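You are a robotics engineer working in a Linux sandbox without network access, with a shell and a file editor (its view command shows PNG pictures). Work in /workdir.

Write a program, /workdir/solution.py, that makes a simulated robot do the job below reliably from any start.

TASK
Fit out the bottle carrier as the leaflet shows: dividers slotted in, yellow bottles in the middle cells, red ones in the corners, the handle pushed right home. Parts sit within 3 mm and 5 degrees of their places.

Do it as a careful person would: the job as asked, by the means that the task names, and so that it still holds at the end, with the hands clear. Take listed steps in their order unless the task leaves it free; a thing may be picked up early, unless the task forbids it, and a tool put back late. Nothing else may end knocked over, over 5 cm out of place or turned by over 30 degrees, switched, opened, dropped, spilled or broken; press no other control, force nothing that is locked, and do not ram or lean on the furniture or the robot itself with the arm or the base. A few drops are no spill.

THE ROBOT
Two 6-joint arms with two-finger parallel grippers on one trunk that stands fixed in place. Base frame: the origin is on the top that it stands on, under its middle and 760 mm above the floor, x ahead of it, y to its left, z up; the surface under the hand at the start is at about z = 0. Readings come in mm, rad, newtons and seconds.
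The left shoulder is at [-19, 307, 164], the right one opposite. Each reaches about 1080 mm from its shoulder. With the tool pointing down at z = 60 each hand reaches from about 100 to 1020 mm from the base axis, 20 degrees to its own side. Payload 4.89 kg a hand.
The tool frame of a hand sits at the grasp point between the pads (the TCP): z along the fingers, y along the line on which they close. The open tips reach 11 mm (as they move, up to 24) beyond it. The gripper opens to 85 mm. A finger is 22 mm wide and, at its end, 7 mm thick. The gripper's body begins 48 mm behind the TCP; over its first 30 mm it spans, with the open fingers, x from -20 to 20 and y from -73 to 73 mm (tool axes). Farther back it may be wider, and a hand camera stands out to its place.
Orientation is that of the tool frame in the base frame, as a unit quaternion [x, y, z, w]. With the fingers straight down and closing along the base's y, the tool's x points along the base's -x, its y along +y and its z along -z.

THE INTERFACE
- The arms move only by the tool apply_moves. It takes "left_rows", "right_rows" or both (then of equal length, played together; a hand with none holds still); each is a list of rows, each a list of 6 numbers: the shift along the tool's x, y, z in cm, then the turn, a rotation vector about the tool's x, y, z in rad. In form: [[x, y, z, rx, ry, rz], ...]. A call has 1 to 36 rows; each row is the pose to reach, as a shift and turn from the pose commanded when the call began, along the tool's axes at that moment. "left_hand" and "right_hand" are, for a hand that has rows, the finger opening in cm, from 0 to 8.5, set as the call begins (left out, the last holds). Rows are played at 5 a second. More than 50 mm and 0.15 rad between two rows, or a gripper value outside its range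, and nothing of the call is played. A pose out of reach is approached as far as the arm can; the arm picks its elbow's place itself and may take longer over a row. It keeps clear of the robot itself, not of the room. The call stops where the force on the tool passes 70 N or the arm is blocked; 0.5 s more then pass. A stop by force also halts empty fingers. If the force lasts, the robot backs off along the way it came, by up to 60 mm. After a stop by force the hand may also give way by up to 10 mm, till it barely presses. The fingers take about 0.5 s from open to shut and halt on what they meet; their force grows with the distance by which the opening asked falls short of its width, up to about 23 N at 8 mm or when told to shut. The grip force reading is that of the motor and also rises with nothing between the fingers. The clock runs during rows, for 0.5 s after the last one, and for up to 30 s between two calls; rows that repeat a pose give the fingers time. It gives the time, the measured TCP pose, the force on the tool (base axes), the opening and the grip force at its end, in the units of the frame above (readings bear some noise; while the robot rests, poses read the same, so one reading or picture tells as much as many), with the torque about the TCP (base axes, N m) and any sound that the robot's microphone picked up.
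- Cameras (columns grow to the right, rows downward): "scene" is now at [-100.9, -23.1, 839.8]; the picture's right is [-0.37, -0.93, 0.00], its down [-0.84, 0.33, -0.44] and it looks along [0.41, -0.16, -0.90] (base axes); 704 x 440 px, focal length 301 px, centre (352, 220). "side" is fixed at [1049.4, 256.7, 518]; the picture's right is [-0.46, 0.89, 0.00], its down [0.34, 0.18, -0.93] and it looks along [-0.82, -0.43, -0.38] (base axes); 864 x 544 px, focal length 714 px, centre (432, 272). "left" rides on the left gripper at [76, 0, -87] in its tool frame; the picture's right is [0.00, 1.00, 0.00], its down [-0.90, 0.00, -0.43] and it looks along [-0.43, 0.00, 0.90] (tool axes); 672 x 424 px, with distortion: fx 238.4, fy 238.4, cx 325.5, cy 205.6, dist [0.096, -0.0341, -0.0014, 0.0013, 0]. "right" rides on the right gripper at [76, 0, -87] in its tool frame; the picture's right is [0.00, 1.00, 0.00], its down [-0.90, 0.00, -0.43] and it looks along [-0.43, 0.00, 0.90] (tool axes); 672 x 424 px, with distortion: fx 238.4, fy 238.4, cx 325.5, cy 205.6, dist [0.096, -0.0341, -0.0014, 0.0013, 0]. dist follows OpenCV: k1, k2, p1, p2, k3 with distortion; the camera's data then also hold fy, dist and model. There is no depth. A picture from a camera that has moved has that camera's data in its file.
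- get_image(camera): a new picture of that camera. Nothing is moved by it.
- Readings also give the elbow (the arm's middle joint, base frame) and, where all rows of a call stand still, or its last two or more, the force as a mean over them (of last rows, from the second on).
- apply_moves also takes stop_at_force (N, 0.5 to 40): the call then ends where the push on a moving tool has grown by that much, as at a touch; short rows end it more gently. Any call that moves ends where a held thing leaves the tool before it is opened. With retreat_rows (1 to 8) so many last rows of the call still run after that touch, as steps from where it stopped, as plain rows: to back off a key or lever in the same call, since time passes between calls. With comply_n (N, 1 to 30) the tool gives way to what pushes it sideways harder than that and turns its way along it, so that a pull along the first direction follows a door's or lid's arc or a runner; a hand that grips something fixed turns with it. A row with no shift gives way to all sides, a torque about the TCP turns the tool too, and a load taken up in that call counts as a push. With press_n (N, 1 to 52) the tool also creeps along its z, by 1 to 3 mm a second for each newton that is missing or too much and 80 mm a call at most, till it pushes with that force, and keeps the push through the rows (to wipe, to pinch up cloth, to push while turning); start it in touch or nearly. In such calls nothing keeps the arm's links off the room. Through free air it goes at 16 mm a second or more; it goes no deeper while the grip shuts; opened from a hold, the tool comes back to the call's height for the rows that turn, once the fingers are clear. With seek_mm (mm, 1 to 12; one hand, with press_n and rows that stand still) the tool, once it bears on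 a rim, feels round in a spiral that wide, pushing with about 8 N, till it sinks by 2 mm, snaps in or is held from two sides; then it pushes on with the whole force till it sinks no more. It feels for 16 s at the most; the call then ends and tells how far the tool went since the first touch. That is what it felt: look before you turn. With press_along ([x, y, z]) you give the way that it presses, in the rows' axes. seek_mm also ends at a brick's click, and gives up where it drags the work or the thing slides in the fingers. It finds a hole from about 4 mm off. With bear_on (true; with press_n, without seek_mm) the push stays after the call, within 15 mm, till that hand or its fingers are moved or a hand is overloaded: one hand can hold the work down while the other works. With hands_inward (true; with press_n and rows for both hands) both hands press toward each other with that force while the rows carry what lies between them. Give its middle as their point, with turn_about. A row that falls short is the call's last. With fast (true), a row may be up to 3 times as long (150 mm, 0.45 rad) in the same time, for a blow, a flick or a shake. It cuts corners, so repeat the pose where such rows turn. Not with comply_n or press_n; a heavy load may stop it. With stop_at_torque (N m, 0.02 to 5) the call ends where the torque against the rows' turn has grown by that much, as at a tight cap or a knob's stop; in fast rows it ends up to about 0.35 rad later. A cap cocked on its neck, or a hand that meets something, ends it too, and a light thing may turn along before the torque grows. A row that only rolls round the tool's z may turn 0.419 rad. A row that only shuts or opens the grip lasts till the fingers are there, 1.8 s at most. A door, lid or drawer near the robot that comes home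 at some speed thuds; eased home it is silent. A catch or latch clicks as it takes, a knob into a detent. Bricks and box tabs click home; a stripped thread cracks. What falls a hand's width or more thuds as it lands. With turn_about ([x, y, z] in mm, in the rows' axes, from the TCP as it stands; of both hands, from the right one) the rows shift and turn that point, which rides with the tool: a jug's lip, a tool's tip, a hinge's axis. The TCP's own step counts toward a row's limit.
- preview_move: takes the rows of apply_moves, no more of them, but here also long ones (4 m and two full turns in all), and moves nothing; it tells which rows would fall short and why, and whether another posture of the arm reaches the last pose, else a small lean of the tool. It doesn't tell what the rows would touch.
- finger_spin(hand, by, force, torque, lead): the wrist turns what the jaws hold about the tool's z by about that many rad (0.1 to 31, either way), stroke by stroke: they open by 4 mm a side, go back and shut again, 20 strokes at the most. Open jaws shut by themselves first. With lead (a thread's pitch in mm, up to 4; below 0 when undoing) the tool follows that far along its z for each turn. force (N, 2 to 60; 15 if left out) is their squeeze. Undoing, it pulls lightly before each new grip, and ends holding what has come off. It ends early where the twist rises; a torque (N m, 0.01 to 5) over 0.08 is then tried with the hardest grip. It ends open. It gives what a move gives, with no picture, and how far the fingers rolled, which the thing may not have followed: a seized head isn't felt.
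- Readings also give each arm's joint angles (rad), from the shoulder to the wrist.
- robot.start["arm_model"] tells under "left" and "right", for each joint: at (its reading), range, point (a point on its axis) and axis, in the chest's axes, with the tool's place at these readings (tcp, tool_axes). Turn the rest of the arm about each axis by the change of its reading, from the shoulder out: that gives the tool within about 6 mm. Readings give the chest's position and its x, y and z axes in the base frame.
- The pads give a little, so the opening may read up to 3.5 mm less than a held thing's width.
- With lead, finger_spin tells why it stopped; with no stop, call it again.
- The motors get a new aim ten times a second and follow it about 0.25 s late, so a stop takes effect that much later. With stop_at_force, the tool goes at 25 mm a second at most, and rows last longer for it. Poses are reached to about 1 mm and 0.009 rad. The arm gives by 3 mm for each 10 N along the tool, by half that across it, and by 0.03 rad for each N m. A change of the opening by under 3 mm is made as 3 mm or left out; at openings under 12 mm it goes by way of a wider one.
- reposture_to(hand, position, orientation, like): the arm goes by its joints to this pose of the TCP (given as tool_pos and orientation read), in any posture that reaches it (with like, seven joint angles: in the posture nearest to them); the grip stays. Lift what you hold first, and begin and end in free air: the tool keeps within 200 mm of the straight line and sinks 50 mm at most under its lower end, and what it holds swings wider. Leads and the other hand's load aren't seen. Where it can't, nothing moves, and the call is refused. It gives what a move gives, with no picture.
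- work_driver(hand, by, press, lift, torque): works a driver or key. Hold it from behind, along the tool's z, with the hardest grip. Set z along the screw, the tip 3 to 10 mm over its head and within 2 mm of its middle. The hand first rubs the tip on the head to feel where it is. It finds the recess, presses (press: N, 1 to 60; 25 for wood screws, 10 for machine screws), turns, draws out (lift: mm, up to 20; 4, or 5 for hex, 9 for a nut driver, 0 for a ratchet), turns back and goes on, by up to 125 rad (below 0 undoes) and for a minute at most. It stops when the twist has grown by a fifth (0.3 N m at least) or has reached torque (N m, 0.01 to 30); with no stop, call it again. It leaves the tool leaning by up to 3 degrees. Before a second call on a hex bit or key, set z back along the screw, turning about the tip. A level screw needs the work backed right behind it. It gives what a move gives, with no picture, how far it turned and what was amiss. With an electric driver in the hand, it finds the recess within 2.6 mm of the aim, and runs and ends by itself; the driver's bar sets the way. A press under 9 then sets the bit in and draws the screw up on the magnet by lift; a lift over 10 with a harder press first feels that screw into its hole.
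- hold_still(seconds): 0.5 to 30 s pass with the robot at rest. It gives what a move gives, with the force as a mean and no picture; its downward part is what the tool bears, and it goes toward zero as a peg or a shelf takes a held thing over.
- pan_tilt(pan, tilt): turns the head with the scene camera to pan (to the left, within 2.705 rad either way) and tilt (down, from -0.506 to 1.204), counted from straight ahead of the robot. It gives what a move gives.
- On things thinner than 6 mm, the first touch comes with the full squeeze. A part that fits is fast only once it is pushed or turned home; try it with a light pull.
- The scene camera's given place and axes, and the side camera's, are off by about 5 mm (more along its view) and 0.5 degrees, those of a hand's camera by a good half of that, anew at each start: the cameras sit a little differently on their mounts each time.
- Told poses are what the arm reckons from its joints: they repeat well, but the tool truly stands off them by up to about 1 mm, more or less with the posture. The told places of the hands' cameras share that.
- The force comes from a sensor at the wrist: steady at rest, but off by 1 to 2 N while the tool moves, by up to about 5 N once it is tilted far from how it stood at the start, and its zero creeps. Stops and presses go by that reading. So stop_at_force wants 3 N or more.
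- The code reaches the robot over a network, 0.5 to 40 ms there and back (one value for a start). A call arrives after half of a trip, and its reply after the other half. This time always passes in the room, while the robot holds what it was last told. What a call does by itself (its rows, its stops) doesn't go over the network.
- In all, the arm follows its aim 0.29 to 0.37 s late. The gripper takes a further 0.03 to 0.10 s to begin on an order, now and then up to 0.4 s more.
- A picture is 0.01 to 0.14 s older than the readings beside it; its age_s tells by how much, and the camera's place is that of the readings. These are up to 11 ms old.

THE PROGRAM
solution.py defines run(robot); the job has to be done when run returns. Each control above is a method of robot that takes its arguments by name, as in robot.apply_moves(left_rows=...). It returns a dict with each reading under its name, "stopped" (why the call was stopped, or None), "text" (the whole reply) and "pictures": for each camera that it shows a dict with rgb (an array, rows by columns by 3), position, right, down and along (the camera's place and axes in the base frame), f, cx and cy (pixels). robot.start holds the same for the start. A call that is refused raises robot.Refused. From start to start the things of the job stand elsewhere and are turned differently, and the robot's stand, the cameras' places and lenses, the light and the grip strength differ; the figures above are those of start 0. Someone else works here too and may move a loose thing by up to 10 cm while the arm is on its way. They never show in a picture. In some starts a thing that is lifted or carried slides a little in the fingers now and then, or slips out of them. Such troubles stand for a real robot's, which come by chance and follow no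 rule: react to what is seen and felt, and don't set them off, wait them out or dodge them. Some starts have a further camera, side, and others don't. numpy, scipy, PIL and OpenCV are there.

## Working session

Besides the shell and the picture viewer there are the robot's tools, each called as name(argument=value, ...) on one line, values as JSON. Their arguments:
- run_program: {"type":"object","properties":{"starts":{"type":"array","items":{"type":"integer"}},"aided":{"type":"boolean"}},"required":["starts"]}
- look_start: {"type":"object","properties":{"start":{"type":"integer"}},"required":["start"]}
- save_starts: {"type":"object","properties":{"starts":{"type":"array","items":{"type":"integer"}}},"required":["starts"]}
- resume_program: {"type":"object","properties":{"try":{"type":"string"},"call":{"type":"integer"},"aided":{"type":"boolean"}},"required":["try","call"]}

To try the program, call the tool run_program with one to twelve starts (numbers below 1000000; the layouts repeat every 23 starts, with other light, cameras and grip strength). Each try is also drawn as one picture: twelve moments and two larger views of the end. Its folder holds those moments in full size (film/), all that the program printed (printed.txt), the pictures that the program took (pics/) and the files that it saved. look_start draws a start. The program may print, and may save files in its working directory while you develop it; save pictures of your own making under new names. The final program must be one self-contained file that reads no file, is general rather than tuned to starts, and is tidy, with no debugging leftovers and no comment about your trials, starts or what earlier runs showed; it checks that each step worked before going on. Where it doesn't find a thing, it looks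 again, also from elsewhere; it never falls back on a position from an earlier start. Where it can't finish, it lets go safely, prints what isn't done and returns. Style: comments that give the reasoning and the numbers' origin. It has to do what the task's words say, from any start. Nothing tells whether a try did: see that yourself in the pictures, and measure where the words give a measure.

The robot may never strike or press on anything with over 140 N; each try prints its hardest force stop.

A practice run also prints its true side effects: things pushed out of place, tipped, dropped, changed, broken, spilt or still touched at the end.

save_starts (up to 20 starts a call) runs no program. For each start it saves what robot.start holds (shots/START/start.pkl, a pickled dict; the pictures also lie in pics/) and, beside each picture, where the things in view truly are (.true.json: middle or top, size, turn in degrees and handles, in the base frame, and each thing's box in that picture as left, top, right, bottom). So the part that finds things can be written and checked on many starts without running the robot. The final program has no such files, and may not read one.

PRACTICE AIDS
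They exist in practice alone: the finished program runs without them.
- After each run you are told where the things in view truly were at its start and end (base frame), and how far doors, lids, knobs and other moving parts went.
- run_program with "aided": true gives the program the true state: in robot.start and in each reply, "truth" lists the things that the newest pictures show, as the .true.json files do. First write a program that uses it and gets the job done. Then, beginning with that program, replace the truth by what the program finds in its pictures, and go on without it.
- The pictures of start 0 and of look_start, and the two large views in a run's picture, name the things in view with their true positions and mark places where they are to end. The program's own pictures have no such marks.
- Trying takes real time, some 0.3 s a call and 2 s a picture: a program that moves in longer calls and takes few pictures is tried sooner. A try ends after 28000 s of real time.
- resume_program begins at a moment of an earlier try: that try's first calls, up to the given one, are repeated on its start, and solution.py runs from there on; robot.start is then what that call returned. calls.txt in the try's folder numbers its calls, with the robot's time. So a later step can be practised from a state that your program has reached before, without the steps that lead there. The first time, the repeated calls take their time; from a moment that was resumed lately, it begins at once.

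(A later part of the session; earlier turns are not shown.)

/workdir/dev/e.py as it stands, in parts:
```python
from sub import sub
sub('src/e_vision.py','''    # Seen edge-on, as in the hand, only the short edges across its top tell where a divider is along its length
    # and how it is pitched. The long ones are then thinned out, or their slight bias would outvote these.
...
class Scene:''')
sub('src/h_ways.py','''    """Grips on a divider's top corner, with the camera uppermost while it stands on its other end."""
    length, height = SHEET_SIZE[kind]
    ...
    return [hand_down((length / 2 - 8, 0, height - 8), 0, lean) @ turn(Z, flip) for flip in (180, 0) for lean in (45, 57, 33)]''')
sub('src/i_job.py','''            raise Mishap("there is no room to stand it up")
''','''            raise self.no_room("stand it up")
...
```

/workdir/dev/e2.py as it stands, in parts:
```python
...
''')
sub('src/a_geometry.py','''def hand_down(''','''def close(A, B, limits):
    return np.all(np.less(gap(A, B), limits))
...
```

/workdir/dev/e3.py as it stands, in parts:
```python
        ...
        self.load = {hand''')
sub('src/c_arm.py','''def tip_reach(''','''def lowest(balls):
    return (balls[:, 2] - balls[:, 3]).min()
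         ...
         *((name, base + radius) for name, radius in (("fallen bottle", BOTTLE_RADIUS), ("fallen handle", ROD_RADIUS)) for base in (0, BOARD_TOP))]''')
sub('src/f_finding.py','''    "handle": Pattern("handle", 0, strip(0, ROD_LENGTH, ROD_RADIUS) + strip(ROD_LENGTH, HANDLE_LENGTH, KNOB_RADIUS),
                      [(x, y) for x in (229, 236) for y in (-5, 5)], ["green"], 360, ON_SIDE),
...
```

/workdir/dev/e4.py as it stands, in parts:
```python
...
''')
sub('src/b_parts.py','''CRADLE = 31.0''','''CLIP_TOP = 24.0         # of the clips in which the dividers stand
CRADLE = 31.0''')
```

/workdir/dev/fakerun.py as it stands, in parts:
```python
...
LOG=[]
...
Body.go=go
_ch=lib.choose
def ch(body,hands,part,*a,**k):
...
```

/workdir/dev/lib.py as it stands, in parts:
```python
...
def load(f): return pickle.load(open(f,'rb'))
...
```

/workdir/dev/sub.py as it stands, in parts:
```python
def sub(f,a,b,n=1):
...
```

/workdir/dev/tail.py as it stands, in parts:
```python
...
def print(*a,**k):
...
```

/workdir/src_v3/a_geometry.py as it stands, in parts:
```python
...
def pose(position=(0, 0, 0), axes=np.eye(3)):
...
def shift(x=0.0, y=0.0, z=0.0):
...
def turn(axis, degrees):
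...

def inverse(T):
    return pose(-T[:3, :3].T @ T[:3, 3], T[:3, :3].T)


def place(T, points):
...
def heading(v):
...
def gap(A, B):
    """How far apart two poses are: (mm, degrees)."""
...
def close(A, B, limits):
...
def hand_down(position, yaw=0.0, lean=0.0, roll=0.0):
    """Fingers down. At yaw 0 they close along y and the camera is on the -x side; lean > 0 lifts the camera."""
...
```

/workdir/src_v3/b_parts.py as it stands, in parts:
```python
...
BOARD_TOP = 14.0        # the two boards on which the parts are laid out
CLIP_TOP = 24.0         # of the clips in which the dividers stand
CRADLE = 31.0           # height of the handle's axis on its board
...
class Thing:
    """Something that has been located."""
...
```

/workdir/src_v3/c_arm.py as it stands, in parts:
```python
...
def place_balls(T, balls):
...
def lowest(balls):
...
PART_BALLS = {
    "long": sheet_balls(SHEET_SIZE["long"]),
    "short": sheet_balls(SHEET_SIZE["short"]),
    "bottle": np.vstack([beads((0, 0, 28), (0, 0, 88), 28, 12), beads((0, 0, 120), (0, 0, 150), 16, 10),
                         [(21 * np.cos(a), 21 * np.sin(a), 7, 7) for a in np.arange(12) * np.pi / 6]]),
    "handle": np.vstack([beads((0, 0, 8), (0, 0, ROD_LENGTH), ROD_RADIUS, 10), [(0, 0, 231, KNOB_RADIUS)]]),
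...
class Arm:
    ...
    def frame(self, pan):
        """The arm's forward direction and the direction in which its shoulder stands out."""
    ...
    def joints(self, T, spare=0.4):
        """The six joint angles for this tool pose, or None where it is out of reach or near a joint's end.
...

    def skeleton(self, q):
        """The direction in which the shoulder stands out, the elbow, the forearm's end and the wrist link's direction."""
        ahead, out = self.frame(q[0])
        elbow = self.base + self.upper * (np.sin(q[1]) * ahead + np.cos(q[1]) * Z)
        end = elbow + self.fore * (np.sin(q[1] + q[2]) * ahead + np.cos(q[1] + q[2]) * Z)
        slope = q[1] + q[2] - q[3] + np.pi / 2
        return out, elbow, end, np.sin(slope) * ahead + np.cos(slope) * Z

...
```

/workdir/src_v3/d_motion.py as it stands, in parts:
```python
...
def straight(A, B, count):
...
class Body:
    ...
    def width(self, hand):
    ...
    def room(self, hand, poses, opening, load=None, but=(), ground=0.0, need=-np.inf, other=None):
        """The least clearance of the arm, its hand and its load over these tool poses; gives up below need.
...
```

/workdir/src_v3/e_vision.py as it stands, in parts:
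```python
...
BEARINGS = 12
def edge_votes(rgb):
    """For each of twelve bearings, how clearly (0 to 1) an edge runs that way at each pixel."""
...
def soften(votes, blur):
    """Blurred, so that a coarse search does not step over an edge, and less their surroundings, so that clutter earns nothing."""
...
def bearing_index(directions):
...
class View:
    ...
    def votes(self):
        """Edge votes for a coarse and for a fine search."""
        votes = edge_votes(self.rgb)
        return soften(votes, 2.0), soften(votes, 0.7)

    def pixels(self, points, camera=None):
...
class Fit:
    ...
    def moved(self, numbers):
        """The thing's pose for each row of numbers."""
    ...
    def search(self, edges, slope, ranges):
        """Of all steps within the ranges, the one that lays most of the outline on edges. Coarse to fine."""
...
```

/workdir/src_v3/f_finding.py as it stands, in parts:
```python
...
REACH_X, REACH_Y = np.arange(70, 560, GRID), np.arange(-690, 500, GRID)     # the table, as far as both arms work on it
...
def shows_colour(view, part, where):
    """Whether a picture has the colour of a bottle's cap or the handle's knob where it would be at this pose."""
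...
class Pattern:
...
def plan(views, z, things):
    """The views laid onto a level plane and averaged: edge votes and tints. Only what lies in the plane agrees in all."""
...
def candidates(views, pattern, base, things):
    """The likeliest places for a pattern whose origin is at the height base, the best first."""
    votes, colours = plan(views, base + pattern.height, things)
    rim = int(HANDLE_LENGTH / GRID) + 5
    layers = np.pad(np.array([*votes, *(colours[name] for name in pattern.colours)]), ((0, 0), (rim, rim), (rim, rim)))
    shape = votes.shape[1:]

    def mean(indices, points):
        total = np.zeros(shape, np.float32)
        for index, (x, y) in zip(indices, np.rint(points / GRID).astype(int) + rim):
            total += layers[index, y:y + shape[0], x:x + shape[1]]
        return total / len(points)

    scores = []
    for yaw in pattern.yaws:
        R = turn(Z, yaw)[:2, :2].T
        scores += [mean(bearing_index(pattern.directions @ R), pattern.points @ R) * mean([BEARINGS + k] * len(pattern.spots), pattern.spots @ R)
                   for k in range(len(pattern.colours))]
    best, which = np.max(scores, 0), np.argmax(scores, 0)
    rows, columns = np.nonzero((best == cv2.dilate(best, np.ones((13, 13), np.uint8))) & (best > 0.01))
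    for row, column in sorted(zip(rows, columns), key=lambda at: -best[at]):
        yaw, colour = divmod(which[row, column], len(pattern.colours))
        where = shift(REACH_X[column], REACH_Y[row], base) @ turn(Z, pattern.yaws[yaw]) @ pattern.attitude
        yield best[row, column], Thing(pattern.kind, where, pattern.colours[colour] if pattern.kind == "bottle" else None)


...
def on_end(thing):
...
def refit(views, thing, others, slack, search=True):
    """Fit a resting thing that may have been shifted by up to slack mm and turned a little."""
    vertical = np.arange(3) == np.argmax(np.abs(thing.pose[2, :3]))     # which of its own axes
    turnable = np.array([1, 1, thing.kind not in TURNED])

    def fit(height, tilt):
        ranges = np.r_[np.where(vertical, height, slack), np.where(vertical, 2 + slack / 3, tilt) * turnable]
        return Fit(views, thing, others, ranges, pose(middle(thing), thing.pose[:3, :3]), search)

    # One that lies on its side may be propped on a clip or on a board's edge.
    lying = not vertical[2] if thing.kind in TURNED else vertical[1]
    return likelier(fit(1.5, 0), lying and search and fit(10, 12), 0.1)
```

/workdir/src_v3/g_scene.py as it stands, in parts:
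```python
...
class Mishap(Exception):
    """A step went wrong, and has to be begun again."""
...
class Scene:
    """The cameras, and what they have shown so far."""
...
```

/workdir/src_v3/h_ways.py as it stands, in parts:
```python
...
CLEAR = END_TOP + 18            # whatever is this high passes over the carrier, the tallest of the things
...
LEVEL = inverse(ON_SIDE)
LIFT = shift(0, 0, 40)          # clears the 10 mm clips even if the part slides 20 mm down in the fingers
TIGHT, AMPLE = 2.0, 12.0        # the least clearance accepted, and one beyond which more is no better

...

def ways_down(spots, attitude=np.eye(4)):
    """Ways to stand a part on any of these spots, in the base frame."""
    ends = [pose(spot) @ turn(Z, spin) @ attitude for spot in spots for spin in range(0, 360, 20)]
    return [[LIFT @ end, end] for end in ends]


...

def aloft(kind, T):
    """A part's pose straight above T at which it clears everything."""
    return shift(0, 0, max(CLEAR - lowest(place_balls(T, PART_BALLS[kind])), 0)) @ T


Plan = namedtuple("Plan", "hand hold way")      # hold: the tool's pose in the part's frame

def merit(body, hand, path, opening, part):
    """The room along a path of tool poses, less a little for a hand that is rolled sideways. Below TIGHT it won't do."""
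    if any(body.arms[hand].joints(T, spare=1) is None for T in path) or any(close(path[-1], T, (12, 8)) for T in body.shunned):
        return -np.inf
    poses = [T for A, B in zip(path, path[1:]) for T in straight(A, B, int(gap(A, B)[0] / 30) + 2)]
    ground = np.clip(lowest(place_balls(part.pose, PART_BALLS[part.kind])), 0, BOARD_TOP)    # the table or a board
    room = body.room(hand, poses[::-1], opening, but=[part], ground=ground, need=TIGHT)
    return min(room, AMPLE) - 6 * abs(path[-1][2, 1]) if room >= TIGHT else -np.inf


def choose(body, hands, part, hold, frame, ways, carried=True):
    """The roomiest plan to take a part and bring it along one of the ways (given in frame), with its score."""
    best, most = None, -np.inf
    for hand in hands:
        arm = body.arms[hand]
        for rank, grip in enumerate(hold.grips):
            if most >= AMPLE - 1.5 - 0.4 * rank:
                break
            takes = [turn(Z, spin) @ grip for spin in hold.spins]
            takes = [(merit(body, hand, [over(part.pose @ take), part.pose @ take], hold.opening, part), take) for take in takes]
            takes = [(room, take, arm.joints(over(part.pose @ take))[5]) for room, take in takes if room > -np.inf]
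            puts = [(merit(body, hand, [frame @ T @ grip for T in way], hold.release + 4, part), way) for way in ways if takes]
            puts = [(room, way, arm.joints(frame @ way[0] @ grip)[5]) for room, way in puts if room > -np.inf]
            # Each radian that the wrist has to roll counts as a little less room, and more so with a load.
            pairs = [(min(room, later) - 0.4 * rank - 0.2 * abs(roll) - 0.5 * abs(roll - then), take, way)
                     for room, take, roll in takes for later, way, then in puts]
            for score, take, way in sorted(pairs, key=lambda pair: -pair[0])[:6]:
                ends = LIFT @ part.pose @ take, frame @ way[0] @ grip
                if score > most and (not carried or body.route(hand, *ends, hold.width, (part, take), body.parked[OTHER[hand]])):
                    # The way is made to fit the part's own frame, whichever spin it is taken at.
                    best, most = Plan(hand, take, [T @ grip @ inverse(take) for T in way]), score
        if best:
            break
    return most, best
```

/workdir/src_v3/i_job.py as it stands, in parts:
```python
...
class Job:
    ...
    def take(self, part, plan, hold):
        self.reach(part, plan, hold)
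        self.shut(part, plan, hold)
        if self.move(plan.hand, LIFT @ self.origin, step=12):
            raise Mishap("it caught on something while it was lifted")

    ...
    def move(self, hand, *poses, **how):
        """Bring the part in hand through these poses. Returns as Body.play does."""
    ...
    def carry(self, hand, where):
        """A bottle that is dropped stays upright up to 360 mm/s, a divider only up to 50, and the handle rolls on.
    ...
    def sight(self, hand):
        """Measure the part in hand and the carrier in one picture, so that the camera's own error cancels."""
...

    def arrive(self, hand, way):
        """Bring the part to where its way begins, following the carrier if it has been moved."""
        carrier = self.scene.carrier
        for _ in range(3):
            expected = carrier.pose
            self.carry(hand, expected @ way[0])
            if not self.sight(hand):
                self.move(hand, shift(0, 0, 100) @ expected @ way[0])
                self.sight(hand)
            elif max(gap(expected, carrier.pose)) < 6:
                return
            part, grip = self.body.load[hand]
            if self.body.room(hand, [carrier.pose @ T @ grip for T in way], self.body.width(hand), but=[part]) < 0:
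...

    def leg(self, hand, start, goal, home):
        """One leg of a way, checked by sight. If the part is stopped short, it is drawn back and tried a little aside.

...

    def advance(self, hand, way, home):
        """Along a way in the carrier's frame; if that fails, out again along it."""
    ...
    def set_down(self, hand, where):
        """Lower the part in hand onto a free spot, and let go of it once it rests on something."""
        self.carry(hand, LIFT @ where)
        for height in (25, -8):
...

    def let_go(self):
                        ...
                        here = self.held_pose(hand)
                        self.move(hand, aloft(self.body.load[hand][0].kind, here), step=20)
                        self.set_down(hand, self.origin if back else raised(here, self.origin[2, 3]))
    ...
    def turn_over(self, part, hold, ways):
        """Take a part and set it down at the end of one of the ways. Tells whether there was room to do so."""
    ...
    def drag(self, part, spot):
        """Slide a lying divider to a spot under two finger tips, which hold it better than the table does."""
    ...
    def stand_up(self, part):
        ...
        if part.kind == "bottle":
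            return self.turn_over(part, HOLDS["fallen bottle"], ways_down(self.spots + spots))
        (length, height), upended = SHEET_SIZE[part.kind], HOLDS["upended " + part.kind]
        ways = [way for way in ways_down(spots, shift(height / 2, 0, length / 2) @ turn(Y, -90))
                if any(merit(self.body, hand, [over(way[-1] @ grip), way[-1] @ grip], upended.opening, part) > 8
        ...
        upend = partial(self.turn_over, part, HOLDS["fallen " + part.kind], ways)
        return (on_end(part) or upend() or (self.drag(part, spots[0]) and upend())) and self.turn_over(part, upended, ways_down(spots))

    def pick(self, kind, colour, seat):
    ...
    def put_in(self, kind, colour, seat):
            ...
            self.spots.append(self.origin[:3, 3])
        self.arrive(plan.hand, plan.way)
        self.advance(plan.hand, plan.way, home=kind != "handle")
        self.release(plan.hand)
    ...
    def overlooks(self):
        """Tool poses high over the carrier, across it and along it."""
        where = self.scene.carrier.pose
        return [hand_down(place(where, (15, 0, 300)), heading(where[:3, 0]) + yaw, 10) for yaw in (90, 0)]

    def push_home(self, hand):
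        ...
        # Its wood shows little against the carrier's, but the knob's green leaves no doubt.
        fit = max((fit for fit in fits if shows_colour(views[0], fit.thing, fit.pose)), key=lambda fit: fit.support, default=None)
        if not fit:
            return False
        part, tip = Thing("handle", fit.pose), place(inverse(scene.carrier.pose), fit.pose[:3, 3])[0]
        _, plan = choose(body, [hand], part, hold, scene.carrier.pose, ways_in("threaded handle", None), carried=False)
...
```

View /workdir/dev/m.png

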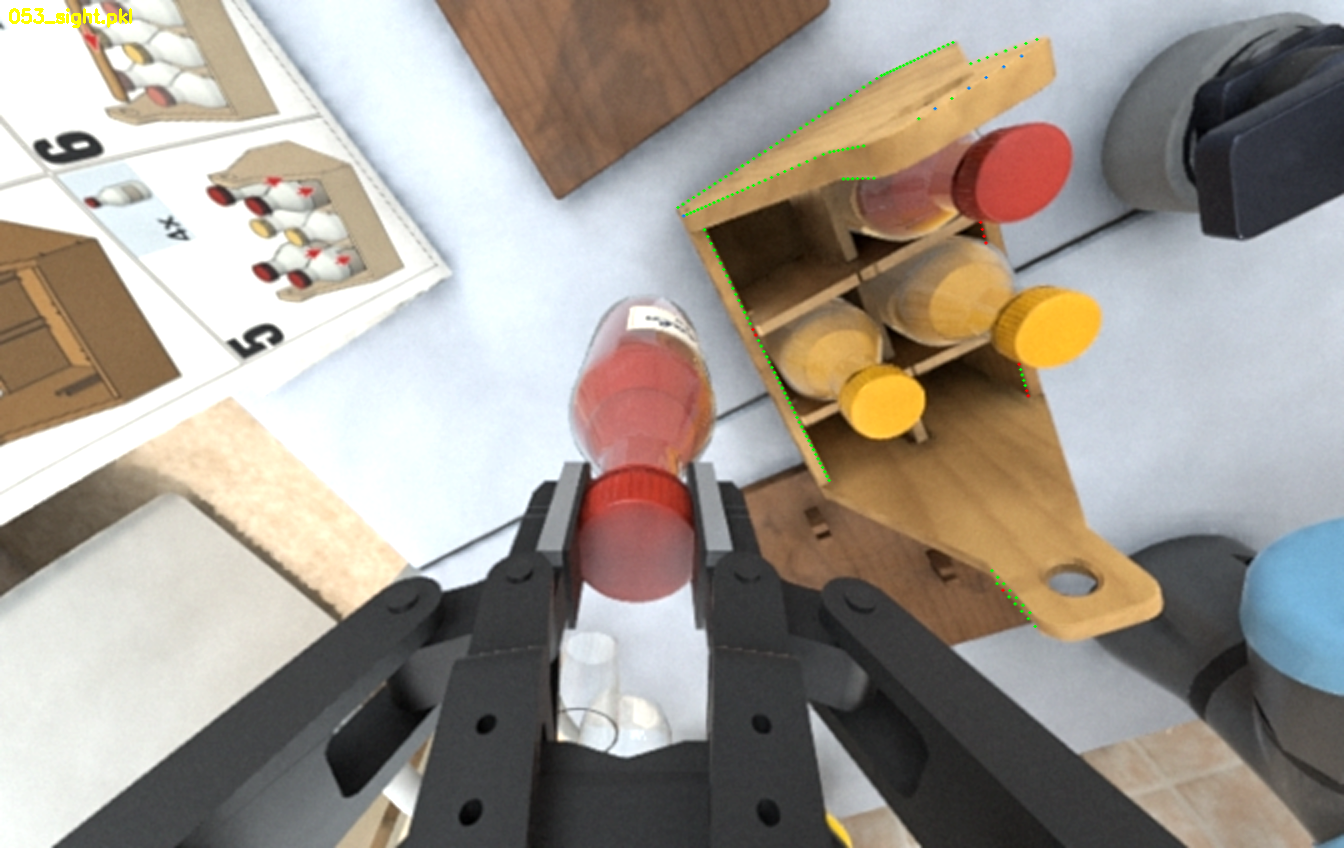

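```bash
cd /workdir/dev; cat > t_x.py <<'E'
from lib import *
for run in ('030_start64','030_start56','030_start61'):
  out=[]
  for f in sorted(glob.glob(f'/workdir/runs/{run}/*.pkl')):
    p=load(f); e=[(np.abs(T[:3,:3]@T[:3,:3].T-np.eye(3)).max(),k) for k,T,c,s in p['things']]
    out.append('%s:%.0e'%(os.path.basename(f)[:3],max(e)[0]))
  print(run,*out)
E
python t_x.py
```

```text
030_start64 001:0e+00 002:2e-16 003:2e-16 004:2e-16 005:2e-16 006:2e-16 007:2e-16 008:2e-16 009:2e-16 010:2e-16 011:2e-16 012:7e-16 013:2e-15 014:6e-15 015:6e-15 016:6e-15 017:8e-15 018:2e-14 019:7e-14 020:2e-13 021:6e-13 022:2e-12 023:5e-12 024:2e-11 025:2e-11 026:2e-11 027:5e-11 028:1e-10 029:4e-10 030:1e-09 031:1e-09 032:1e-09 033:4e-09 034:1e-08 035:4e-08 036:2e-07 037:3e-07 038:1e-06 039:3e-06 040:9e-06 041:3e-05 042:1e-04 043:1e-04 044:1e-04 045:2e-04 046:7e-04 047:2e-03 048:6e-03 049:3e-02 050:3e-02 051:3e-02 052:3e-02 053:3e-02 054:3e-02 055:3e-02 056:3e-02 057:3e-02 058:3e-02 059:3e-02 060:3e-14 061:3e-14 062:3e-14 063:3e-14 064:4e-16 065:4e-16 066:4e-16 067:2e-15 068:4e-15 069:1e-14 070:4e-14 071:1e-13 072:5e-13 073:5e-13 074:5e-13 075:1e-12 076:3e-12 077:9e-12 078:3e-11 079:1e-10 080:1e-10 081:1e-10 082:2e-10 083:7e-10 084:2e-09 085:6e-09 086:3e-08 087:3e-08 088:3e-08 089:6e-08 090:6e-08 091:6e-08 092:6e-08 093:2e-07 094:2e-07 095:5e-07 096:2e-06 097:5e-06 098:1e-05 099:4e-05 100:1e-04 101:1e-04 102:1e-04 103:1e-04 104:1e-04 105:1e-04 106:1e-04 107:1e-04 108:1e-04 109:1e-04 110:1e-04 111:1e-04 112:1e-04 113:1e-04 114:1e-04 115:4e-04 116:4e-04 117:4e-04 118:4e-04 119:4e-04 120:4e-04 121:4e-04 122:4e-04 123:4e-04 124:4e-04 125:4e-04 126:4e-04 127:4e-04 128:4e-04 129:4e-04 130:1e-03 131:1e-03 132:1e-03 133:1e-03 134:1e-03 135:1e-03 136:1e-03 137:1e-03 138:1e-03 139:1e-03 140:1e-03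 141:1e-03 142:1e-03 143:1e-03 144:1e-03 145:3e-03 146:3e-03 147:3e-03 148:3e-03 149:3e-03 150:3e-03 151:3e-03 152:3e-03 153:3e-03 154:3e-03 155:3e-03 156:3e-03 157:3e-03 158:3e-03 159:3e-03 160:1e-02 161:1e-02 162:1e-02 163:1e-02 164:3e-02 165:2e-16 166:9e-16 167:9e-16 168:9e-16 169:9e-16 170:9e-16 171:9e-16 172:9e-16 173:9e-16 174:9e-16 175:9e-16 176:9e-16 177:9e-16 178:9e-16 179:9e-16 180:9e-16 181:3e-15 182:3e-15 183:3e-15 184:3e-15 185:3e-15 186:3e-15 187:3e-15 188:3e-15 189:3e-15 190:3e-15 191:3e-15 192:3e-15 193:3e-15 194:3e-15 195:3e-15 196:8e-15 197:8e-15 198:8e-15 199:8e-15 200:8e-15 201:8e-15 202:8e-15 203:8e-15 204:8e-15 205:8e-15 206:8e-15 207:8e-15 208:8e-15 209:8e-15 210:8e-15 211:2e-14 212:2e-14 213:2e-14 214:2e-14 215:2e-14 216:2e-14 217:2e-14 218:2e-14 219:2e-14 220:2e-14 221:2e-14 222:2e-14 223:2e-14
030_start56 001:0e+00 002:1e-21 003:1e-21 004:1e-21 005:4e-20 006:4e-20 007:4e-20 008:4e-20 009:4e-20 010:1e-16 011:1e-16 012:9e-16 013:3e-15 014:5e-15 015:5e-15 016:5e-15 017:5e-15 018:1e-14 019:2e-14 020:5e-14 021:5e-14 022:1e-13 023:4e-13 024:1e-12 025:1e-12 026:1e-12 027:4e-12 028:1e-11 029:3e-11 030:1e-10 031:3e-10 032:3e-10 033:3e-10 034:9e-10 035:3e-09 036:8e-09 037:4e-08 038:7e-08 039:2e-07 040:6e-07 041:2e-06 042:6e-06 043:3e-05 044:3e-05 045:3e-05 046:5e-05 047:2e-04 048:5e-04 049:1e-03 050:7e-03 051:7e-03 052:7e-03 053:1e-02 054:4e-02 055:3e-14 056:3e-14 057:3e-14 058:3e-14 059:3e-14 060:3e-14 061:3e-14 062:5e-14 063:2e-13 064:5e-13 065:2e-12 066:2e-12 067:2e-12 068:4e-12 069:1e-11 070:4e-11 071:1e-10 072:6e-10 073:6e-10 074:6e-10 075:1e-09 076:1e-09 077:1e-09 078:1e-09 079:3e-09 080:3e-09 081:1e-08 082:3e-08 083:9e-08 084:3e-07 085:8e-07 086:2e-06 087:2e-06 088:2e-06 089:2e-06 090:2e-06 091:2e-06 092:2e-06 093:2e-06 094:2e-06 095:2e-06 096:2e-06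 097:2e-06 098:2e-06 099:2e-06 100:2e-06 101:7e-06 102:7e-06 103:7e-06 104:7e-06 105:7e-06 106:7e-06 107:7e-06 108:7e-06 109:7e-06 110:7e-06 111:7e-06 112:7e-06 113:7e-06 114:7e-06 115:7e-06 116:2e-05 117:2e-05 118:2e-05 119:2e-05 120:2e-05 121:2e-05 122:2e-05 123:2e-05 124:2e-05 125:2e-05 126:2e-05 127:2e-05 128:2e-05 129:2e-05 130:2e-05 131:6e-05 132:6e-05 133:6e-05 134:6e-05 135:6e-05 136:6e-05 137:6e-05 138:6e-05 139:6e-05 140:6e-05 141:6e-05 142:6e-05 143:6e-05 144:6e-05 145:6e-05 146:2e-04 147:2e-04 148:2e-04 149:2e-04 150:2e-04 151:2e-04 152:2e-04 153:2e-04 154:2e-04 155:2e-04 156:2e-04 157:2e-04 158:2e-04 159:2e-04 160:2e-04 161:6e-04 162:6e-04 163:6e-04 164:6e-04 165:6e-04 166:6e-04 167:6e-04 168:6e-04 169:6e-04 170:6e-04 171:6e-04 172:6e-04 173:6e-04 174:6e-04 175:6e-04 176:2e-03 177:2e-03 178:2e-03 179:2e-03 180:2e-03 181:2e-03 182:2e-03 183:2e-03 184:2e-03 185:2e-03 186:2e-03 187:2e-03 188:2e-03 189:2e-03 190:2e-03 191:5e-03 192:5e-03 193:5e-03 194:5e-03 195:5e-03 196:5e-03 197:5e-03 198:5e-03 199:5e-03 200:5e-03 201:5e-03 202:5e-03 203:5e-03
030_start61 001:0e+00 002:2e-16 003:2e-16 004:2e-16 005:2e-16 006:2e-16 007:2e-16 008:2e-16 009:2e-16 010:3e-16 011:3e-16 012:4e-16 013:9e-16 014:9e-16 015:2e-15 016:4e-15 017:7e-15 018:2e-14 019:6e-14 020:2e-13 021:6e-13 022:2e-12 023:5e-12 024:2e-11 025:2e-11 026:2e-11 027:5e-11 028:1e-10 029:4e-10 030:1e-09 031:1e-09 032:1e-09 033:4e-09 034:1e-08 035:3e-08 036:2e-07 037:3e-07 038:9e-07 039:3e-06 040:8e-06 041:3e-05 042:1e-04 043:1e-04 044:1e-04 045:2e-04 046:7e-04 047:2e-03 048:2e-03 049:6e-03 050:6e-03 051:6e-03 052:6e-03 053:2e-02 054:2e-02 055:2e-02 056:5e-02 057:5e-14 058:4e-02 059:4e-02 060:4e-02 061:5e-14 062:5e-14 063:5e-14 064:6e-14 065:3e-13 066:5e-13 067:2e-12 068:2e-12 069:2e-12 070:5e-12 071:1e-11 072:4e-11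 073:1e-10 074:4e-10 075:1e-09 076:6e-09 077:6e-09 078:6e-09 079:1e-08 080:3e-08 081:1e-07 082:3e-07 083:9e-07 084:3e-06 085:8e-06 086:2e-05 087:7e-05 088:7e-05 089:7e-05 090:7e-05 091:7e-05 092:7e-05 093:7e-05 094:7e-05 095:7e-05 096:7e-05 097:2e-04 098:2e-04 099:2e-04 100:6e-04 101:2e-03 102:2e-03 103:6e-03 104:2e-02 105:5e-02 106:4e-20 107:1e-19 108:1e-16 109:1e-16 110:1e-16 111:1e-16 112:1e-16 113:1e-16 114:1e-16 115:1e-16 116:1e-16 117:1e-16 118:1e-16 119:1e-16 120:1e-16 121:1e-16 122:1e-16 123:2e-16 124:2e-16 125:2e-16 126:2e-16 127:2e-16 128:2e-16 129:2e-16 130:2e-16 131:2e-16 132:2e-16 133:2e-16 134:2e-16 135:2e-16 136:2e-16 137:2e-16 138:3e-16 139:3e-16 140:3e-16 141:3e-16 142:3e-16 143:3e-16 144:3e-16 145:3e-16 146:3e-16 147:3e-16 148:3e-16 149:3e-16 150:3e-16 151:3e-16 152:3e-16 153:1e-15 154:1e-15 155:1e-15 156:1e-15 157:1e-15 158:1e-15 159:1e-15 160:1e-15 161:1e-15 162:1e-15 163:1e-15 164:1e-15 165:1e-15 166:1e-15 167:1e-15 168:3e-15 169:3e-15 170:3e-15 171:3e-15 172:3e-15 173:3e-15 174:3e-15 175:3e-15 176:3e-15 177:3e-15 178:3e-15 179:3e-15 180:3e-15 181:3e-15 182:3e-15 183:1e-14 184:1e-14 185:1e-14 186:1e-14 187:1e-14 188:1e-14 189:1e-14 190:1e-14 191:1e-14 192:1e-14 193:1e-14 194:1e-14 195:1e-14 196:1e-14 197:1e-14 198:3e-14 199:3e-14 200:3e-14 201:3e-14 202:3e-14 203:3e-14 204:3e-14 205:3e-14 206:3e-14 207:3e-14 208:3e-14 209:3e-14 210:3e-14
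```

```bash
cd /workdir/dev; cat > e1.py <<'E'
from sub import sub
sub('src/a_geometry.py','''def inverse(T):
    return pose(-T[:3, :3].T @ T[:3, 3], T[:3, :3].T)
''','''def inverse(T):
    # Not by transposing: that would triple the rounding error each time that a pose is refitted about its own axes.
    return np.linalg.inv(T)
''')
# memory
sub('src/e_vision.py','''        """Edge votes for a coarse and for a fine search."""
        votes = edge_votes(self.rgb)
        return soften(votes, 2.0), soften(votes, 0.7)
''','''        """Edge votes for a coarse and for a fine search, as bytes to spare memory."""
        votes = edge_votes(self.rgb)
        return [np.rint(127 * soften(votes, blur)).astype(np.int8) for blur in (2.0, 0.7)]
''')
sub('src/f_finding.py','''    scores = []
    for yaw in pattern.yaws:
        R = turn(Z, yaw)[:2, :2].T
        scores += [mean(bearing_index(pattern.directions @ R), pattern.points @ R) * mean([BEARINGS + k] * len(pattern.spots), pattern.spots @ R)
                   for k in range(len(pattern.colours))]
    best, which = np.max(scores, 0), np.argmax(scores, 0)
''','''    best, best_yaw, best_colour = np.zeros(shape, np.float32), np.zeros(shape), np.zeros(shape, int)
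    for yaw in pattern.yaws:
        R = turn(Z, yaw)[:2, :2].T
        edges = mean(bearing_index(pattern.directions @ R), pattern.points @ R)
        for k in range(len(pattern.colours)):
            score = edges * mean([BEARINGS + k] * len(pattern.spots), pattern.spots @ R)
            better = score > best
            best[better], best_yaw[better], best_colour[better] = score[better], yaw, k
''')
sub('src/f_finding.py','''        yaw, colour = divmod(which[row, column], len(pattern.colours))
        where = shift(REACH_X[column], REACH_Y[row], base) @ turn(Z, pattern.yaws[yaw]) @ pattern.attitude
        yield best[row, column], Thing(pattern.kind, where, pattern.colours[colour] if pattern.kind == "bottle" else None)
''','''        where = shift(REACH_X[column], REACH_Y[row], base) @ turn(Z, best_yaw[row, column]) @ pattern.attitude
        colour = pattern.colours[best_colour[row, column]] if pattern.kind == "bottle" else None
        yield best[row, column], Thing(pattern.kind, where, colour)
''')
sub('src/f_finding.py','fit(10, 12), 0.1)','fit(15, 25), 0.1)')
# clips
sub('src/b_parts.py','CLIP_TOP = 24.0 ','CLIP_TOP = 38.0 ')
sub('src/h_ways.py','''LIFT = shift(0, 0, 40)          # clears the 10 mm clips even if the part slides 20 mm down in the fingers
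''','')
sub('src/h_ways.py','''def ways_down(spots, attitude=np.eye(4)):
    """Ways to stand a part on any of these spots, in the base frame."""
    ends = [pose(spot) @ turn(Z, spin) @ attitude for spot in spots for spin in range(0, 360, 20)]
    return [[LIFT @ end, end] for end in ends]
''','''def lifted(kind, T, above=CLIP_TOP + 16, least=30):
    """A part's pose straight over T, by at least so much, at which all of it is above a height.

    The usual height clears the clips even if the part slides 15 mm down in the fingers."""
    return shift(0, 0, max(above - lowest(place_balls(T, PART_BALLS[kind])), least)) @ T


def ways_down(kind, spots, attitude=np.eye(4)):
    """Ways to stand a part on any of these spots, in the base frame."""
    ends = [pose(spot) @ turn(Z, spin) @ attitude for spot in spots for spin in range(0, 360, 20)]
    return [[lifted(kind, end), end] for end in ends]
''')
sub('src/h_ways.py','''def aloft(kind, T):
    """A part's pose straight above T at which it clears everything."""
    return shift(0, 0, max(CLEAR - lowest(place_balls(T, PART_BALLS[kind])), 0)) @ T


''','')
sub('src/h_ways.py','ends = LIFT @ part.pose @ take,','ends = lifted(part.kind, part.pose) @ take,')
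sub('src/i_job.py','LIFT @ self.origin','lifted(part.kind, self.origin)')
sub('src/i_job.py','self.carry(hand, LIFT @ where)','self.carry(hand, lifted(self.body.load[hand][0].kind, where))')
sub('src/i_job.py','aloft(self.body.load[hand][0].kind, here)','lifted(self.body.load[hand][0].kind, here, CLEAR, 0)')
sub('src/i_job.py','ways_down(self.spots + spots)','ways_down("bottle", self.spots + spots)')
sub('src/i_job.py','ways_down(spots, shift','ways_down(part.kind, spots, shift')
sub('src/i_job.py','''        return (on_end(part) or upend() or (self.drag(part, spots[0]) and upend())) and self.turn_over(part, upended, ways_down(spots))
''','''        if not (on_end(part) or upend() or (self.drag(part, spots[0]) and upend())):
            return False
        return self.turn_over(part, upended, ways_down(part.kind, spots))
''')
E
python e1.py; grep -n "LIFT\|aloft\|CLIP_TOP" ../src/*.py; sed -n '/=== STEP (.handle/,$p' ../runs/030_start61/log.txt | cut -c1-200 | head -60
```

```text
../src/b_parts.py:19:CLIP_TOP = 38.0         # of the clips in which the dividers stand
../src/d_motion.py:192:        room = partial(self.room, hand, opening=opening, load=load, ground=CLIP_TOP, other=other)
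../src/h_ways.py:111:def lifted(kind, T, above=CLIP_TOP + 16, least=30):
=== STEP ('handle', None) [-117.0, 0.0, 199.0]
CHOSE handle [166.0, 199.0, 31.0] 7.1 ('left', [-17.0, 0.0, 163.0], 'lean', 10.0) cpu 59
  l t592.0 n8 f p[166.0, 156.9, 267.8] F[-0.3, -0.9, -0.6] M[0.11, -0.06, -0.02] w36.5 travel<reach<take 
PIC 076_review left review<reach<take cpu 59
      fit handle s0.89 n154 [-0.1, 0.1, -0.2, -0.0] sd[0.46, 0.13, 0.32, 0.11] ERR[-0.1, -0.2, -0.1] tilt 90/90.0 fit
      fit handle s0.88 n154 [-0.1, 0.1, -0.4, -0.0] sd[0.45, 0.13, 0.38, 0.11] ERR[-0.1, 0.0, -0.1] tilt 90/90.0 fit
      fit handle s0.89 n152 [-0.9, 0.1, -0.2, -0.0, 0.4] sd[1.06, 0.14, 1.4, 0.11, 2.18] ERR[-0.1, -0.2, 0.7] tilt 90/90.4 fit
  l t600.3 n10 f8.0 p[166.7, 157.8, 102.8] F[-0.1, -0.4, 0.4] M[0.01, -0.02, 0.01] w36.5 reach<take<_step 
PIC 077_review left review<reach<take cpu 60
      fit handle s0.82 n138 [-0.2, 0.4, 0.1, 0.0] sd[0.4, 0.07, 0.37, 0.07] ERR[0.2, -0.3, 0.0] tilt 90/90.0 fit
      fit handle s0.81 n138 [-0.1, 0.4, 1.0, 0.0] sd[0.47, 0.07, 0.54, 0.07] ERR[0.2, -1.2, -0.1] tilt 90/90.0 fit
      fit handle s0.85 n136 [-0.6, 0.4, 1.5, 0.0, 0.7] sd[1.34, 0.08, 1.48, 0.07, 1.01] ERR[0.2, -1.7, 0.5] tilt 90/90.7 fit
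  l t604.1 n8 f8.0 p[166.7, 156.9, 47.7] F[-0.1, -0.5, 0.2] M[0.04, -0.03, 0.02] w36.5 reach<take<_step 
  l t606.0 n4 f p[166.6, 156.9, 47.6] F[-0.7, -0.4, 0.3] M[0.03, -0.01, 0.02] w15.6 grip<shut<take 
  l t608.0 n7 f p[166.9, 157.0, 88.0] F[-0.6, -0.5, -0.9] M[0.07, -0.11, -0.03] w15.6 take<_step 
  l t633.7 n29 f20.0 p[346.3, -170.1, 216.1] F[-0.2, -0.4, -0.6] M[0.0, -0.04, -0.03] w15.6 travel<carry<arrive 
PIC 078_sight left sight<arrive<_step cpu 60
      fit handle s0.59 n97 [-0.1, -0.1, 0.5, 0.0, -1.9, -0.1] sd[0.64, 0.1, 0.66, 0.16, 0.64, 0.08] ERR[-0.4, -0.5, -0.2] tilt 86/88.3 measure_load
      fit handle s0.72 n99 [-0.7, -0.1, -1.3, 0.0, -4.5, -0.0] sd[1.51, 0.09, 0.62, 0.16, 0.76, 0.07] ERR[-0.4, -1.8, -0.4] tilt 86/85.6 measure_load
      fit carrier s0.71 n261 [-1.2, -0.2, -0.3, -0.2] sd[0.16, 0.16, 0.31, 0.12] ERR[-1.2, 0.2, 0.3] tilt 0/0.0 dyaw -0.2 fit
      fit carrier s0.68 n261 [-1.4, -0.1, -0.1, -0.2] sd[0.17, 0.17, 0.32, 0.12] ERR[-1.1, 0.3, 0.5] tilt 0/0.0 dyaw -0.1 fit
PIC 079_sight left sight<leg<advance cpu 61
      fit handle s0.74 n99 [0.0, 0.1, 0.0, -0.0, -0.1, 0.0] sd[0.62, 0.08, 0.45, 0.16, 0.49, 0.07] ERR[-0.3, -1.8, -0.5] tilt 86/85.5 measure_load
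      fit handle s0.73 n98 [0.4, 0.1, -0.0, -0.0, -0.3, 0.0] sd[1.53, 0.08, 0.62, 0.16, 0.77, 0.07] ERR[-0.3, -1.5, -0.5] tilt 86/85.3 measure_load
      fit carrier s0.66 n265 [-0.0, 0.1, 0.1, 0.0] sd[0.15, 0.16, 0.31, 0.12] ERR[-1.2, 0.2, 0.4] tilt 0/0.0 dyaw -0.2 fit
      fit carrier s0.66 n265 [-0.1, 0.1, 0.1, 0.0] sd[0.16, 0.17, 0.32, 0.12] ERR[-1.1, 0.2, 0.4] tilt 0/0.0 dyaw -0.2 fit
  l t635.7 n5 f20.0 p[345.5, -169.3, 211.2] F[-0.3, -0.6, -0.1] M[0.03, -0.05, -0.01] w15.6 leg<advance<_step 
PIC 080_sight left sight<leg<advance cpu 61
      fit handle s0.70 n100 [0.0, -0.1, 0.2, 0.0, -0.0, -0.0] sd[0.62, 0.08, 0.45, 0.16, 0.49, 0.07] ERR[-0.6, -2.6, -0.4] tilt 90/89.9 measure_load
      fit handle s0.70 n100 [0.1, -0.1, 0.2, 0.0, -0.1, -0.0] sd[1.48, 0.09, 0.62, 0.16, 0.76, 0.07] ERR[-0.6, -2.6, -0.5] tilt 90/89.8 measure_load
      fit carrier s0.64 n280 [0.1, -0.0, -0.1, 0.1] sd[0.14, 0.15, 0.31, 0.11] ERR[-1.2, 0.1, 0.3] tilt 0/0.0 dyaw -0.1 fit
      fit carrier s0.64 n280 [0.1, -0.0, -0.2, 0.1] sd[0.15, 0.16, 0.32, 0.11] ERR[-1.2, 0.1, 0.2] tilt 0/0.0 dyaw -0.0 fit
  l t637.4 n4 f20.0 p[346.6, -169.2, 217.4] F[-0.6, -0.7, -0.9] M[0.05, -0.07, -0.03] w15.6 leg<advance<_step 
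PIC 081_sight left sight<leg<advance cpu 61
      fit handle s0.70 n99 [-0.0, -0.1, 0.1, 0.0, -0.1, 0.0] sd[0.62, 0.09, 0.45, 0.16, 0.49, 0.07] ERR[-0.6, -2.5, -0.4] tilt 90/89.8 measure_load
      fit handle s0.70 n99 [-0.2, -0.1, 0.2, 0.0, -0.0, -0.0] sd[1.5, 0.09, 0.63, 0.16, 0.76, 0.07] ERR[-0.6, -2.7, -0.5] tilt 90/89.8 measure_load
      fit carrier s0.65 n282 [-0.0, -0.1, -0.2, 0.0] sd[0.14, 0.15, 0.32, 0.11] ERR[-1.3, 0.2, 0.1] tilt 0/0.0 dyaw -0.1 fit
      fit carrier s0.65 n282 [-0.0, -0.1, -0.2, -0.0] sd[0.15, 0.16, 0.33, 0.11] ERR[-1.3, 0.1, 0.1] tilt 0/0.0 dyaw -0.1 fit
  l t639.0 n4 f20.0 p[348.8, -169.1, 214.7] F[-0.5, -0.5, -0.9] M[0.03, -0.06, -0.03] w15.6 leg<advance<_step 
PIC 082_sight left sight<leg<advance cpu 61
      fit handle s0.72 n97 [0.0, -0.1, 0.1, 0.0, 0.1, 0.0] sd[0.62, 0.08, 0.45, 0.16, 0.49, 0.07] ERR[-0.9, -2.2, -0.8] tilt 91/90.4 measure_load
      fit handle s0.72 n97 [0.0, -0.1, 0.2, 0.0, 0.1, 0.0] sd[1.49, 0.09, 0.62, 0.16, 0.76, 0.07] ERR[-0.9, -2.2, -0.8] tilt 91/90.4 measure_load
      fit carrier s0.66 n282 [-0.3, -0.0, -0.1, 0.0] sd[0.14, 0.15, 0.31, 0.11] ERR[-1.3, 0.5, 0.0] tilt 0/0.0 dyaw -0.0 fit
      fit carrier s0.66 n282 [-0.4, -0.0, -0.0, 0.0] sd[0.15, 0.16, 0.33, 0.11] ERR[-1.3, 0.5, 0.1] tilt 0/0.0 dyaw -0.0 fit
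  l t640.7 n4 f20.0 p[343.5, -168.5, 215.0] F[-0.4, -1.0, -0.6] M[0.11, -0.05, -0.03] w15.6 leg<advance<_step 
PIC 083_sight left sight<leg<advance cpu 61
      fit handle s0.62 n97 [-0.1, 0.0, 0.1, -0.0, -0.4, 0.0] sd[0.62, 0.09, 0.53, 0.16, 0.58, 0.08] ERR[-1.2, -1.9, -1.2] tilt 90/89.4 measure_load
      fit handle s0.63 n97 [-0.3, 0.0, 0.5, -0.0, -0.7, 0.1] sd[1.5, 0.1, 0.77, 0.16, 0.94, 0.08] ERR[-1.3, -2.0, -1.9] tilt 90/89.1 measure_load
      fit carrier s0.56 n280 [0.2, 0.2, 0.3, 0.0] sd[0.15, 0.17, 0.32, 0.13] ERR[-1.1, 0.3, 0.3] tilt 0/0.0 dyaw 0.0 fit
      fit carrier s0.57 n279 [0.2, 0.3, 0.3, 0.0] sd[0.16, 0.18, 0.34, 0.13] ERR[-1.1, 0.3, 0.3] tilt 0/0.0 dyaw -0.0 fit
      fit carrier s0.19 n467 [9.1, 0.7, 0.2, -3.9] sd[0.27, 0.14, 0.33, 0.09] ERR[-35.9, -31.3, 0.2] tilt 0/0.0 dyaw 86.1 fit
      fit carrier s0.21 n324 [-3.5, 2.5, 0.4, -4.7] sd[0.18, 0.17, 0.35, 0.14] ERR[5.3, -29.9, 0.4] tilt 0/0.0 dyaw -88.7 fit
      fit carrier s0.29 n215 [-3.9, 4.1, 0.1, 0.1] sd[0.71, 0.18, 0.43, 0.15] ERR[40.9, -33.9, 0.1] tilt 0/0.0 dyaw 0.1 fit
      fit carrier s0.19 n424 [7.8, -0.9, -0.1, -0.0] sd[0.24, 0.15, 0.34, 0.1] ERR[-27.2, -48.9, -0.1] tilt 0/0.0 dyaw -75.0 fit
      fit carrier s0.18 n423 [-2.9, 0.5, 0.3, 0.4] sd[0.26, 0.14, 0.34, 0.08] ERR[-23.9, -29.5, 0.3] tilt 0/0.0 dyaw -89.6 fit
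      discover carrier 1 None
  l t643.1 n4 f20.0 p[345.5, -168.5, 209.3] F[-0.5, -1.0, -0.3] M[0.09, -0.08, -0.05] w15.6 leg<advance<_step 
PIC 084_sight left sight<leg<advance cpu 62
      fit handle s0.70 n99 [-0.0, 0.1, 0.1, -0.0, -0.1, 0.0] sd[0.62, 0.08, 0.46, 0.16, 0.51, 0.07] ERR[-1.1, -1.7, -0.8] tilt 91/89.8 measure_load
      fit handle s0.70 n99 [-0.0, 0.1, 0.2, -0.0, -0.2, 0.0] sd[1.48, 0.09, 0.64, 0.16, 0.78, 0.07] ERR[-1.1, -1.8, -0.9] tilt 91/89.8 measure_load
```

```bash
cd /workdir/dev; cat > e2.py <<'E'
from sub import sub
s=open('/workdir/src/i_job.py').read()
a=s.index('    def arrive(self'); b=s.index('    def leg(self')
s=s[:a]+'''    def passable(self, hand, way):
        """Whether the hand, as it holds the part now, has the reach and the room for a way."""
        body, (part, grip) = self.body, self.body.load[hand]
        path = [self.scene.carrier.pose @ T @ grip for T in way]
        return body.arms[hand].reaches(path, spare=0.8) and body.room(hand, path, body.width(hand), but=[part]) >= 0

    def arrive(self, hand, way):
        """Bring the part to where its way begins, following the carrier if it has been moved.

        Returns the way, spun about the part's axis if that or a slide in the fingers has made it necessary."""
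        carrier = self.scene.carrier
        for _ in range(4):
            expected = carrier.pose
            self.carry(hand, expected @ way[0])
            found = self.sight(hand)
            if not found:
                self.move(hand, shift(0, 0, 100) @ expected @ way[0])
                found = self.sight(hand)
            for spin in sorted(self.hold.spins, key=abs):
                spun = [T @ turn(Z, spin) for T in way]
                if self.passable(hand, spun):
                    break
            else:
                raise Mishap("its way has become too tight")
            way = spun
            if found and not spin and max(gap(expected, carrier.pose)) < 6:
                return way
        raise Mishap("the carrier is not where it was")

'''+s[b:]
open('/workdir/src/i_job.py','w').write(s)
sub('src/i_job.py','''        self.arrive(plan.hand, plan.way)
        self.advance(plan.hand, plan.way, home''','''        self.advance(plan.hand, self.arrive(plan.hand, plan.way), home''')
sub('src/c_arm.py','''    def skeleton(self, q):''','''    def reaches(self, poses, spare):
        return all(self.joints(T, spare) is not None for T in poses)

    def skeleton(self, q):''')
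sub('src/h_ways.py','''    """The room along a path of tool poses, less a little for a hand that is rolled sideways. Below TIGHT it won't do."""
    if any(body.arms[hand].joints(T, spare=1) is None for T in path) or any(close(path[-1], T, (12, 8)) for T in body.shunned):
        return -np.inf
''','''    """The room along a path of tool poses; below TIGHT it won't do.

    A little is taken off for a hand that is rolled sideways, and for an elbow within 32 degrees of straight."""
    arm = body.arms[hand]
    if not arm.reaches(path, spare=1) or any(close(path[-1], T, (12, 8)) for T in body.shunned):
        return -np.inf
    stretch = max(0.85, *(np.cos(arm.joints(T)[2]) for T in path)) - 0.85
''')
sub('src/h_ways.py','6 * abs(path[-1][2, 1]) if','6 * abs(path[-1][2, 1]) - 30 * stretch if')
sub('src/i_job.py','''        """Tool poses high over the carrier, across it and along it."""
        where = self.scene.carrier.pose
        return [hand_down(place(where, (15, 0, 300)), heading(where[:3, 0]) + yaw, 10) for yaw in (90, 0)]
''','''        """Tool poses high over the carrier: across it, and along it with the camera over the place of the handle's knob."""
        where = self.scene.carrier.pose
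        return [hand_down(place(where, (u, 0, 300)), heading(where[:3, 0]) + yaw, 10) for u, yaw in ((15, 90), (50, 180))]
''')
sub('src/i_job.py','''        fit = max((fit for fit in fits if shows_colour(views[0], fit.thing, fit.pose)), key=lambda fit: fit.support, default=None)
        if not fit:
            return False
''','''        fits = [fit for fit in fits if any(shows_colour(view, fit.thing, fit.pose) for view in views)]
        if not fits:
            return False
        fit = max(fits, key=lambda fit: fit.support)
''')
sub('dev/fakerun.py','''_ch=lib.choose''','''_lf=Scene.look_from
def lf(self,hand,poses):
    r=_lf(self,hand,poses)
    if len(r)!=len(poses): LOG.append(f'LOOK{len(r)}/{len(poses)}')
    return r
Scene.look_from=lf
_ch=lib.choose''')
E
python e2.py; (python fakerun.py 0 1 2 3 4 5 6 7 8 9 10 11 > f1.txt 2>&1 &  python fakerun.py 12 13 14 15 16 17 18 19 20 21 22 > f2.txt 2>&1; wait); cat f1.txt f2.txt
```

```text
0 t 562 calls 155 cpu 10 lL8/15 sL5/25 sL6/25 sL6/25 bR11/20 bR12/0 bR12/0 bR12/0 bR10/20 bR10/10 hL6/8 hL12/0 The carrier is fitted out. | 
1 t 561 calls 155 cpu 9 lL7/15 sL6/25 sL5/25 sL6/25 bR11/10 bR12/0 bR12/0 bR12/0 bR9/20 bR11/10 hL6/13 hL12/0 The carrier is fitted out. | 
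2 t 561 calls 155 cpu 9 lL8/15 sL6/25 sL5/25 sL6/25 bR11/20 bR12/0 bR12/0 bR12/0 bR9/20 bR10/20 hL6/8 hL12/0 The carrier is fitted out. | 
3 t 562 calls 155 cpu 9 lL8/15 sL6/25 sL5/25 sL6/25 bR10/20 bR12/0 bR12/0 bR12/0 bR9/20 bR10/20 hL6/8 hL12/0 The carrier is fitted out. | 
4 t 566 calls 156 cpu 11 lL8/15 sL6/25 sL5/25 sL6/25 bR10/30 bR11/10 bR12/0 bR12/0 bR9/20 bR10/20 hL6/0 hL12/0 The carrier is fitted out. | 
5 t 563 calls 155 cpu 9 lL8/15 sL6/25 sL5/25 sL6/25 bL9/30 bR11/0 bR12/0 bR12/0 bR9/20 bR10/20 hL6/8 hL12/0 The carrier is fitted out. | 
6 t 606 calls 166 cpu 12 lL8/15 sL5/25 sL6/25 sL6/25 bR10/20 bR12/0 bR12/0 bR11/20 bR11/10 bR0/37 bR12/0 hL6/8 hL12/0 The carrier is fitted out. | 
7 t 560 calls 154 cpu 9 lL8/15 sL5/25 sL6/25 sL6/25 bR11/20 bR12/0 bR12/0 bR12/0 bR9/20 bR10/20 hL6/0 hL12/0 The carrier is fitted out. | 
8 t 557 calls 155 cpu 9 lL7/15 sL5/25 sL6/25 sL5/25 bR12/0 bR12/0 bR12/0 bR12/0 bR12/0 bR8/30 hL6/13 hL12/0 The carrier is fitted out. | 
9 t 554 calls 155 cpu 8 lL7/15 sL5/25 sL6/25 sL6/25 bR12/0 bR12/0 bR12/0 bR12/0 bR10/10 bR12/0 hL9/10 hL12/0 The carrier is fitted out. | 
10 t 563 calls 155 cpu 9 lL8/15 sL6/25 sL5/25 sL6/25 bR11/20 bR12/0 bR12/0 bR12/0 bR9/20 bR10/20 hL6/8 hL12/0 The carrier is fitted out. | 
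11 t 556 calls 155 cpu 8 lL7/15 sL6/25 sL5/25 sL6/25 bR12/0 bR12/0 bR12/0 bR12/0 bR12/0 bR10/20 hL9/0 hL12/0 The carrier is fitted out. | 
12 t 557 calls 155 cpu 9 lL7/15 sL5/25 sL6/25 sL5/25 bR12/0 bR12/0 bR12/0 bR12/0 bR10/10 bR12/0 hL7/0 hL12/0 The carrier is fitted out. | 
13 t 559 calls 155 cpu 10 lL8/15 sL5/25 sL6/25 sL6/25 bR11/20 bR12/0 bR12/0 bR12/0 bR9/20 bR10/20 hL6/8 hL12/0 The carrier is fitted out. | 
14 t 559 calls 155 cpu 9 lL7/15 sL5/25 sL6/25 sL6/25 bR12/0 bR12/0 bR12/0 bR12/0 bR12/0 bR9/20 hL6/13 hL12/0 The carrier is fitted out. | 
15 t 587 calls 166 cpu 13 lL7/15 sL5/25 sL6/25 sL6/25 bR12/10 bR12/0 bR12/0 bR10/20 bR12/0 bR10/30 bL12/0 hL7/10 hL12/0 The carrier is fitted out. | 
16 t 553 calls 155 cpu 9 lL8/15 sL6/25 sL5/25 sL6/25 bR12/10 bR12/0 bR12/0 bR12/0 bR12/0 bR10/20 hL7/10 hL12/0 The carrier is fitted out. | 
17 t 569 calls 155 cpu 10 lL7/15 sL5/25 sL6/25 sL5/25 bR11/20 bR12/0 bR12/0 bR12/0 bR9/20 bR10/20 hL5/8 hL12/0 The carrier is fitted out. | 
18 t 554 calls 155 cpu 10 lL7/15 sL5/25 sL6/25 sL6/25 bR12/0 bR12/0 bR12/0 bR12/0 bR9/20 bR12/0 hL9/0 hL12/0 The carrier is fitted out. | 
19 t 551 calls 155 cpu 10 lL7/15 sL5/25 sL6/25 sL6/25 bR12/0 bR12/0 bR12/0 bR12/0 bR12/0 bR10/20 hL9/0 hL12/0 The carrier is fitted out. | 
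20 t 574 calls 157 cpu 10 lL8/15 sL5/25 sL6/25 sL6/25 bR10/20 bR12/0 bR12/0 bR12/0 bR9/20 bR10/20 hL6/8 hL12/0 The carrier is fitted out. | 
21 t 565 calls 154 cpu 9 lL8/15 sL5/25 sL6/25 sL6/25 bR10/20 bR12/0 bR12/0 bR12/0 bR9/20 bR10/20 hL6/0 hL12/0 The carrier is fitted out. | 
22 t 560 calls 154 cpu 10 lL8/15 sL6/25 sL6/25 sL6/25 bR11/20 bR12/0 bR12/0 bR12/0 bR9/20 bR10/20 hL6/0 hL12/0 The carrier is fitted out. | 
```

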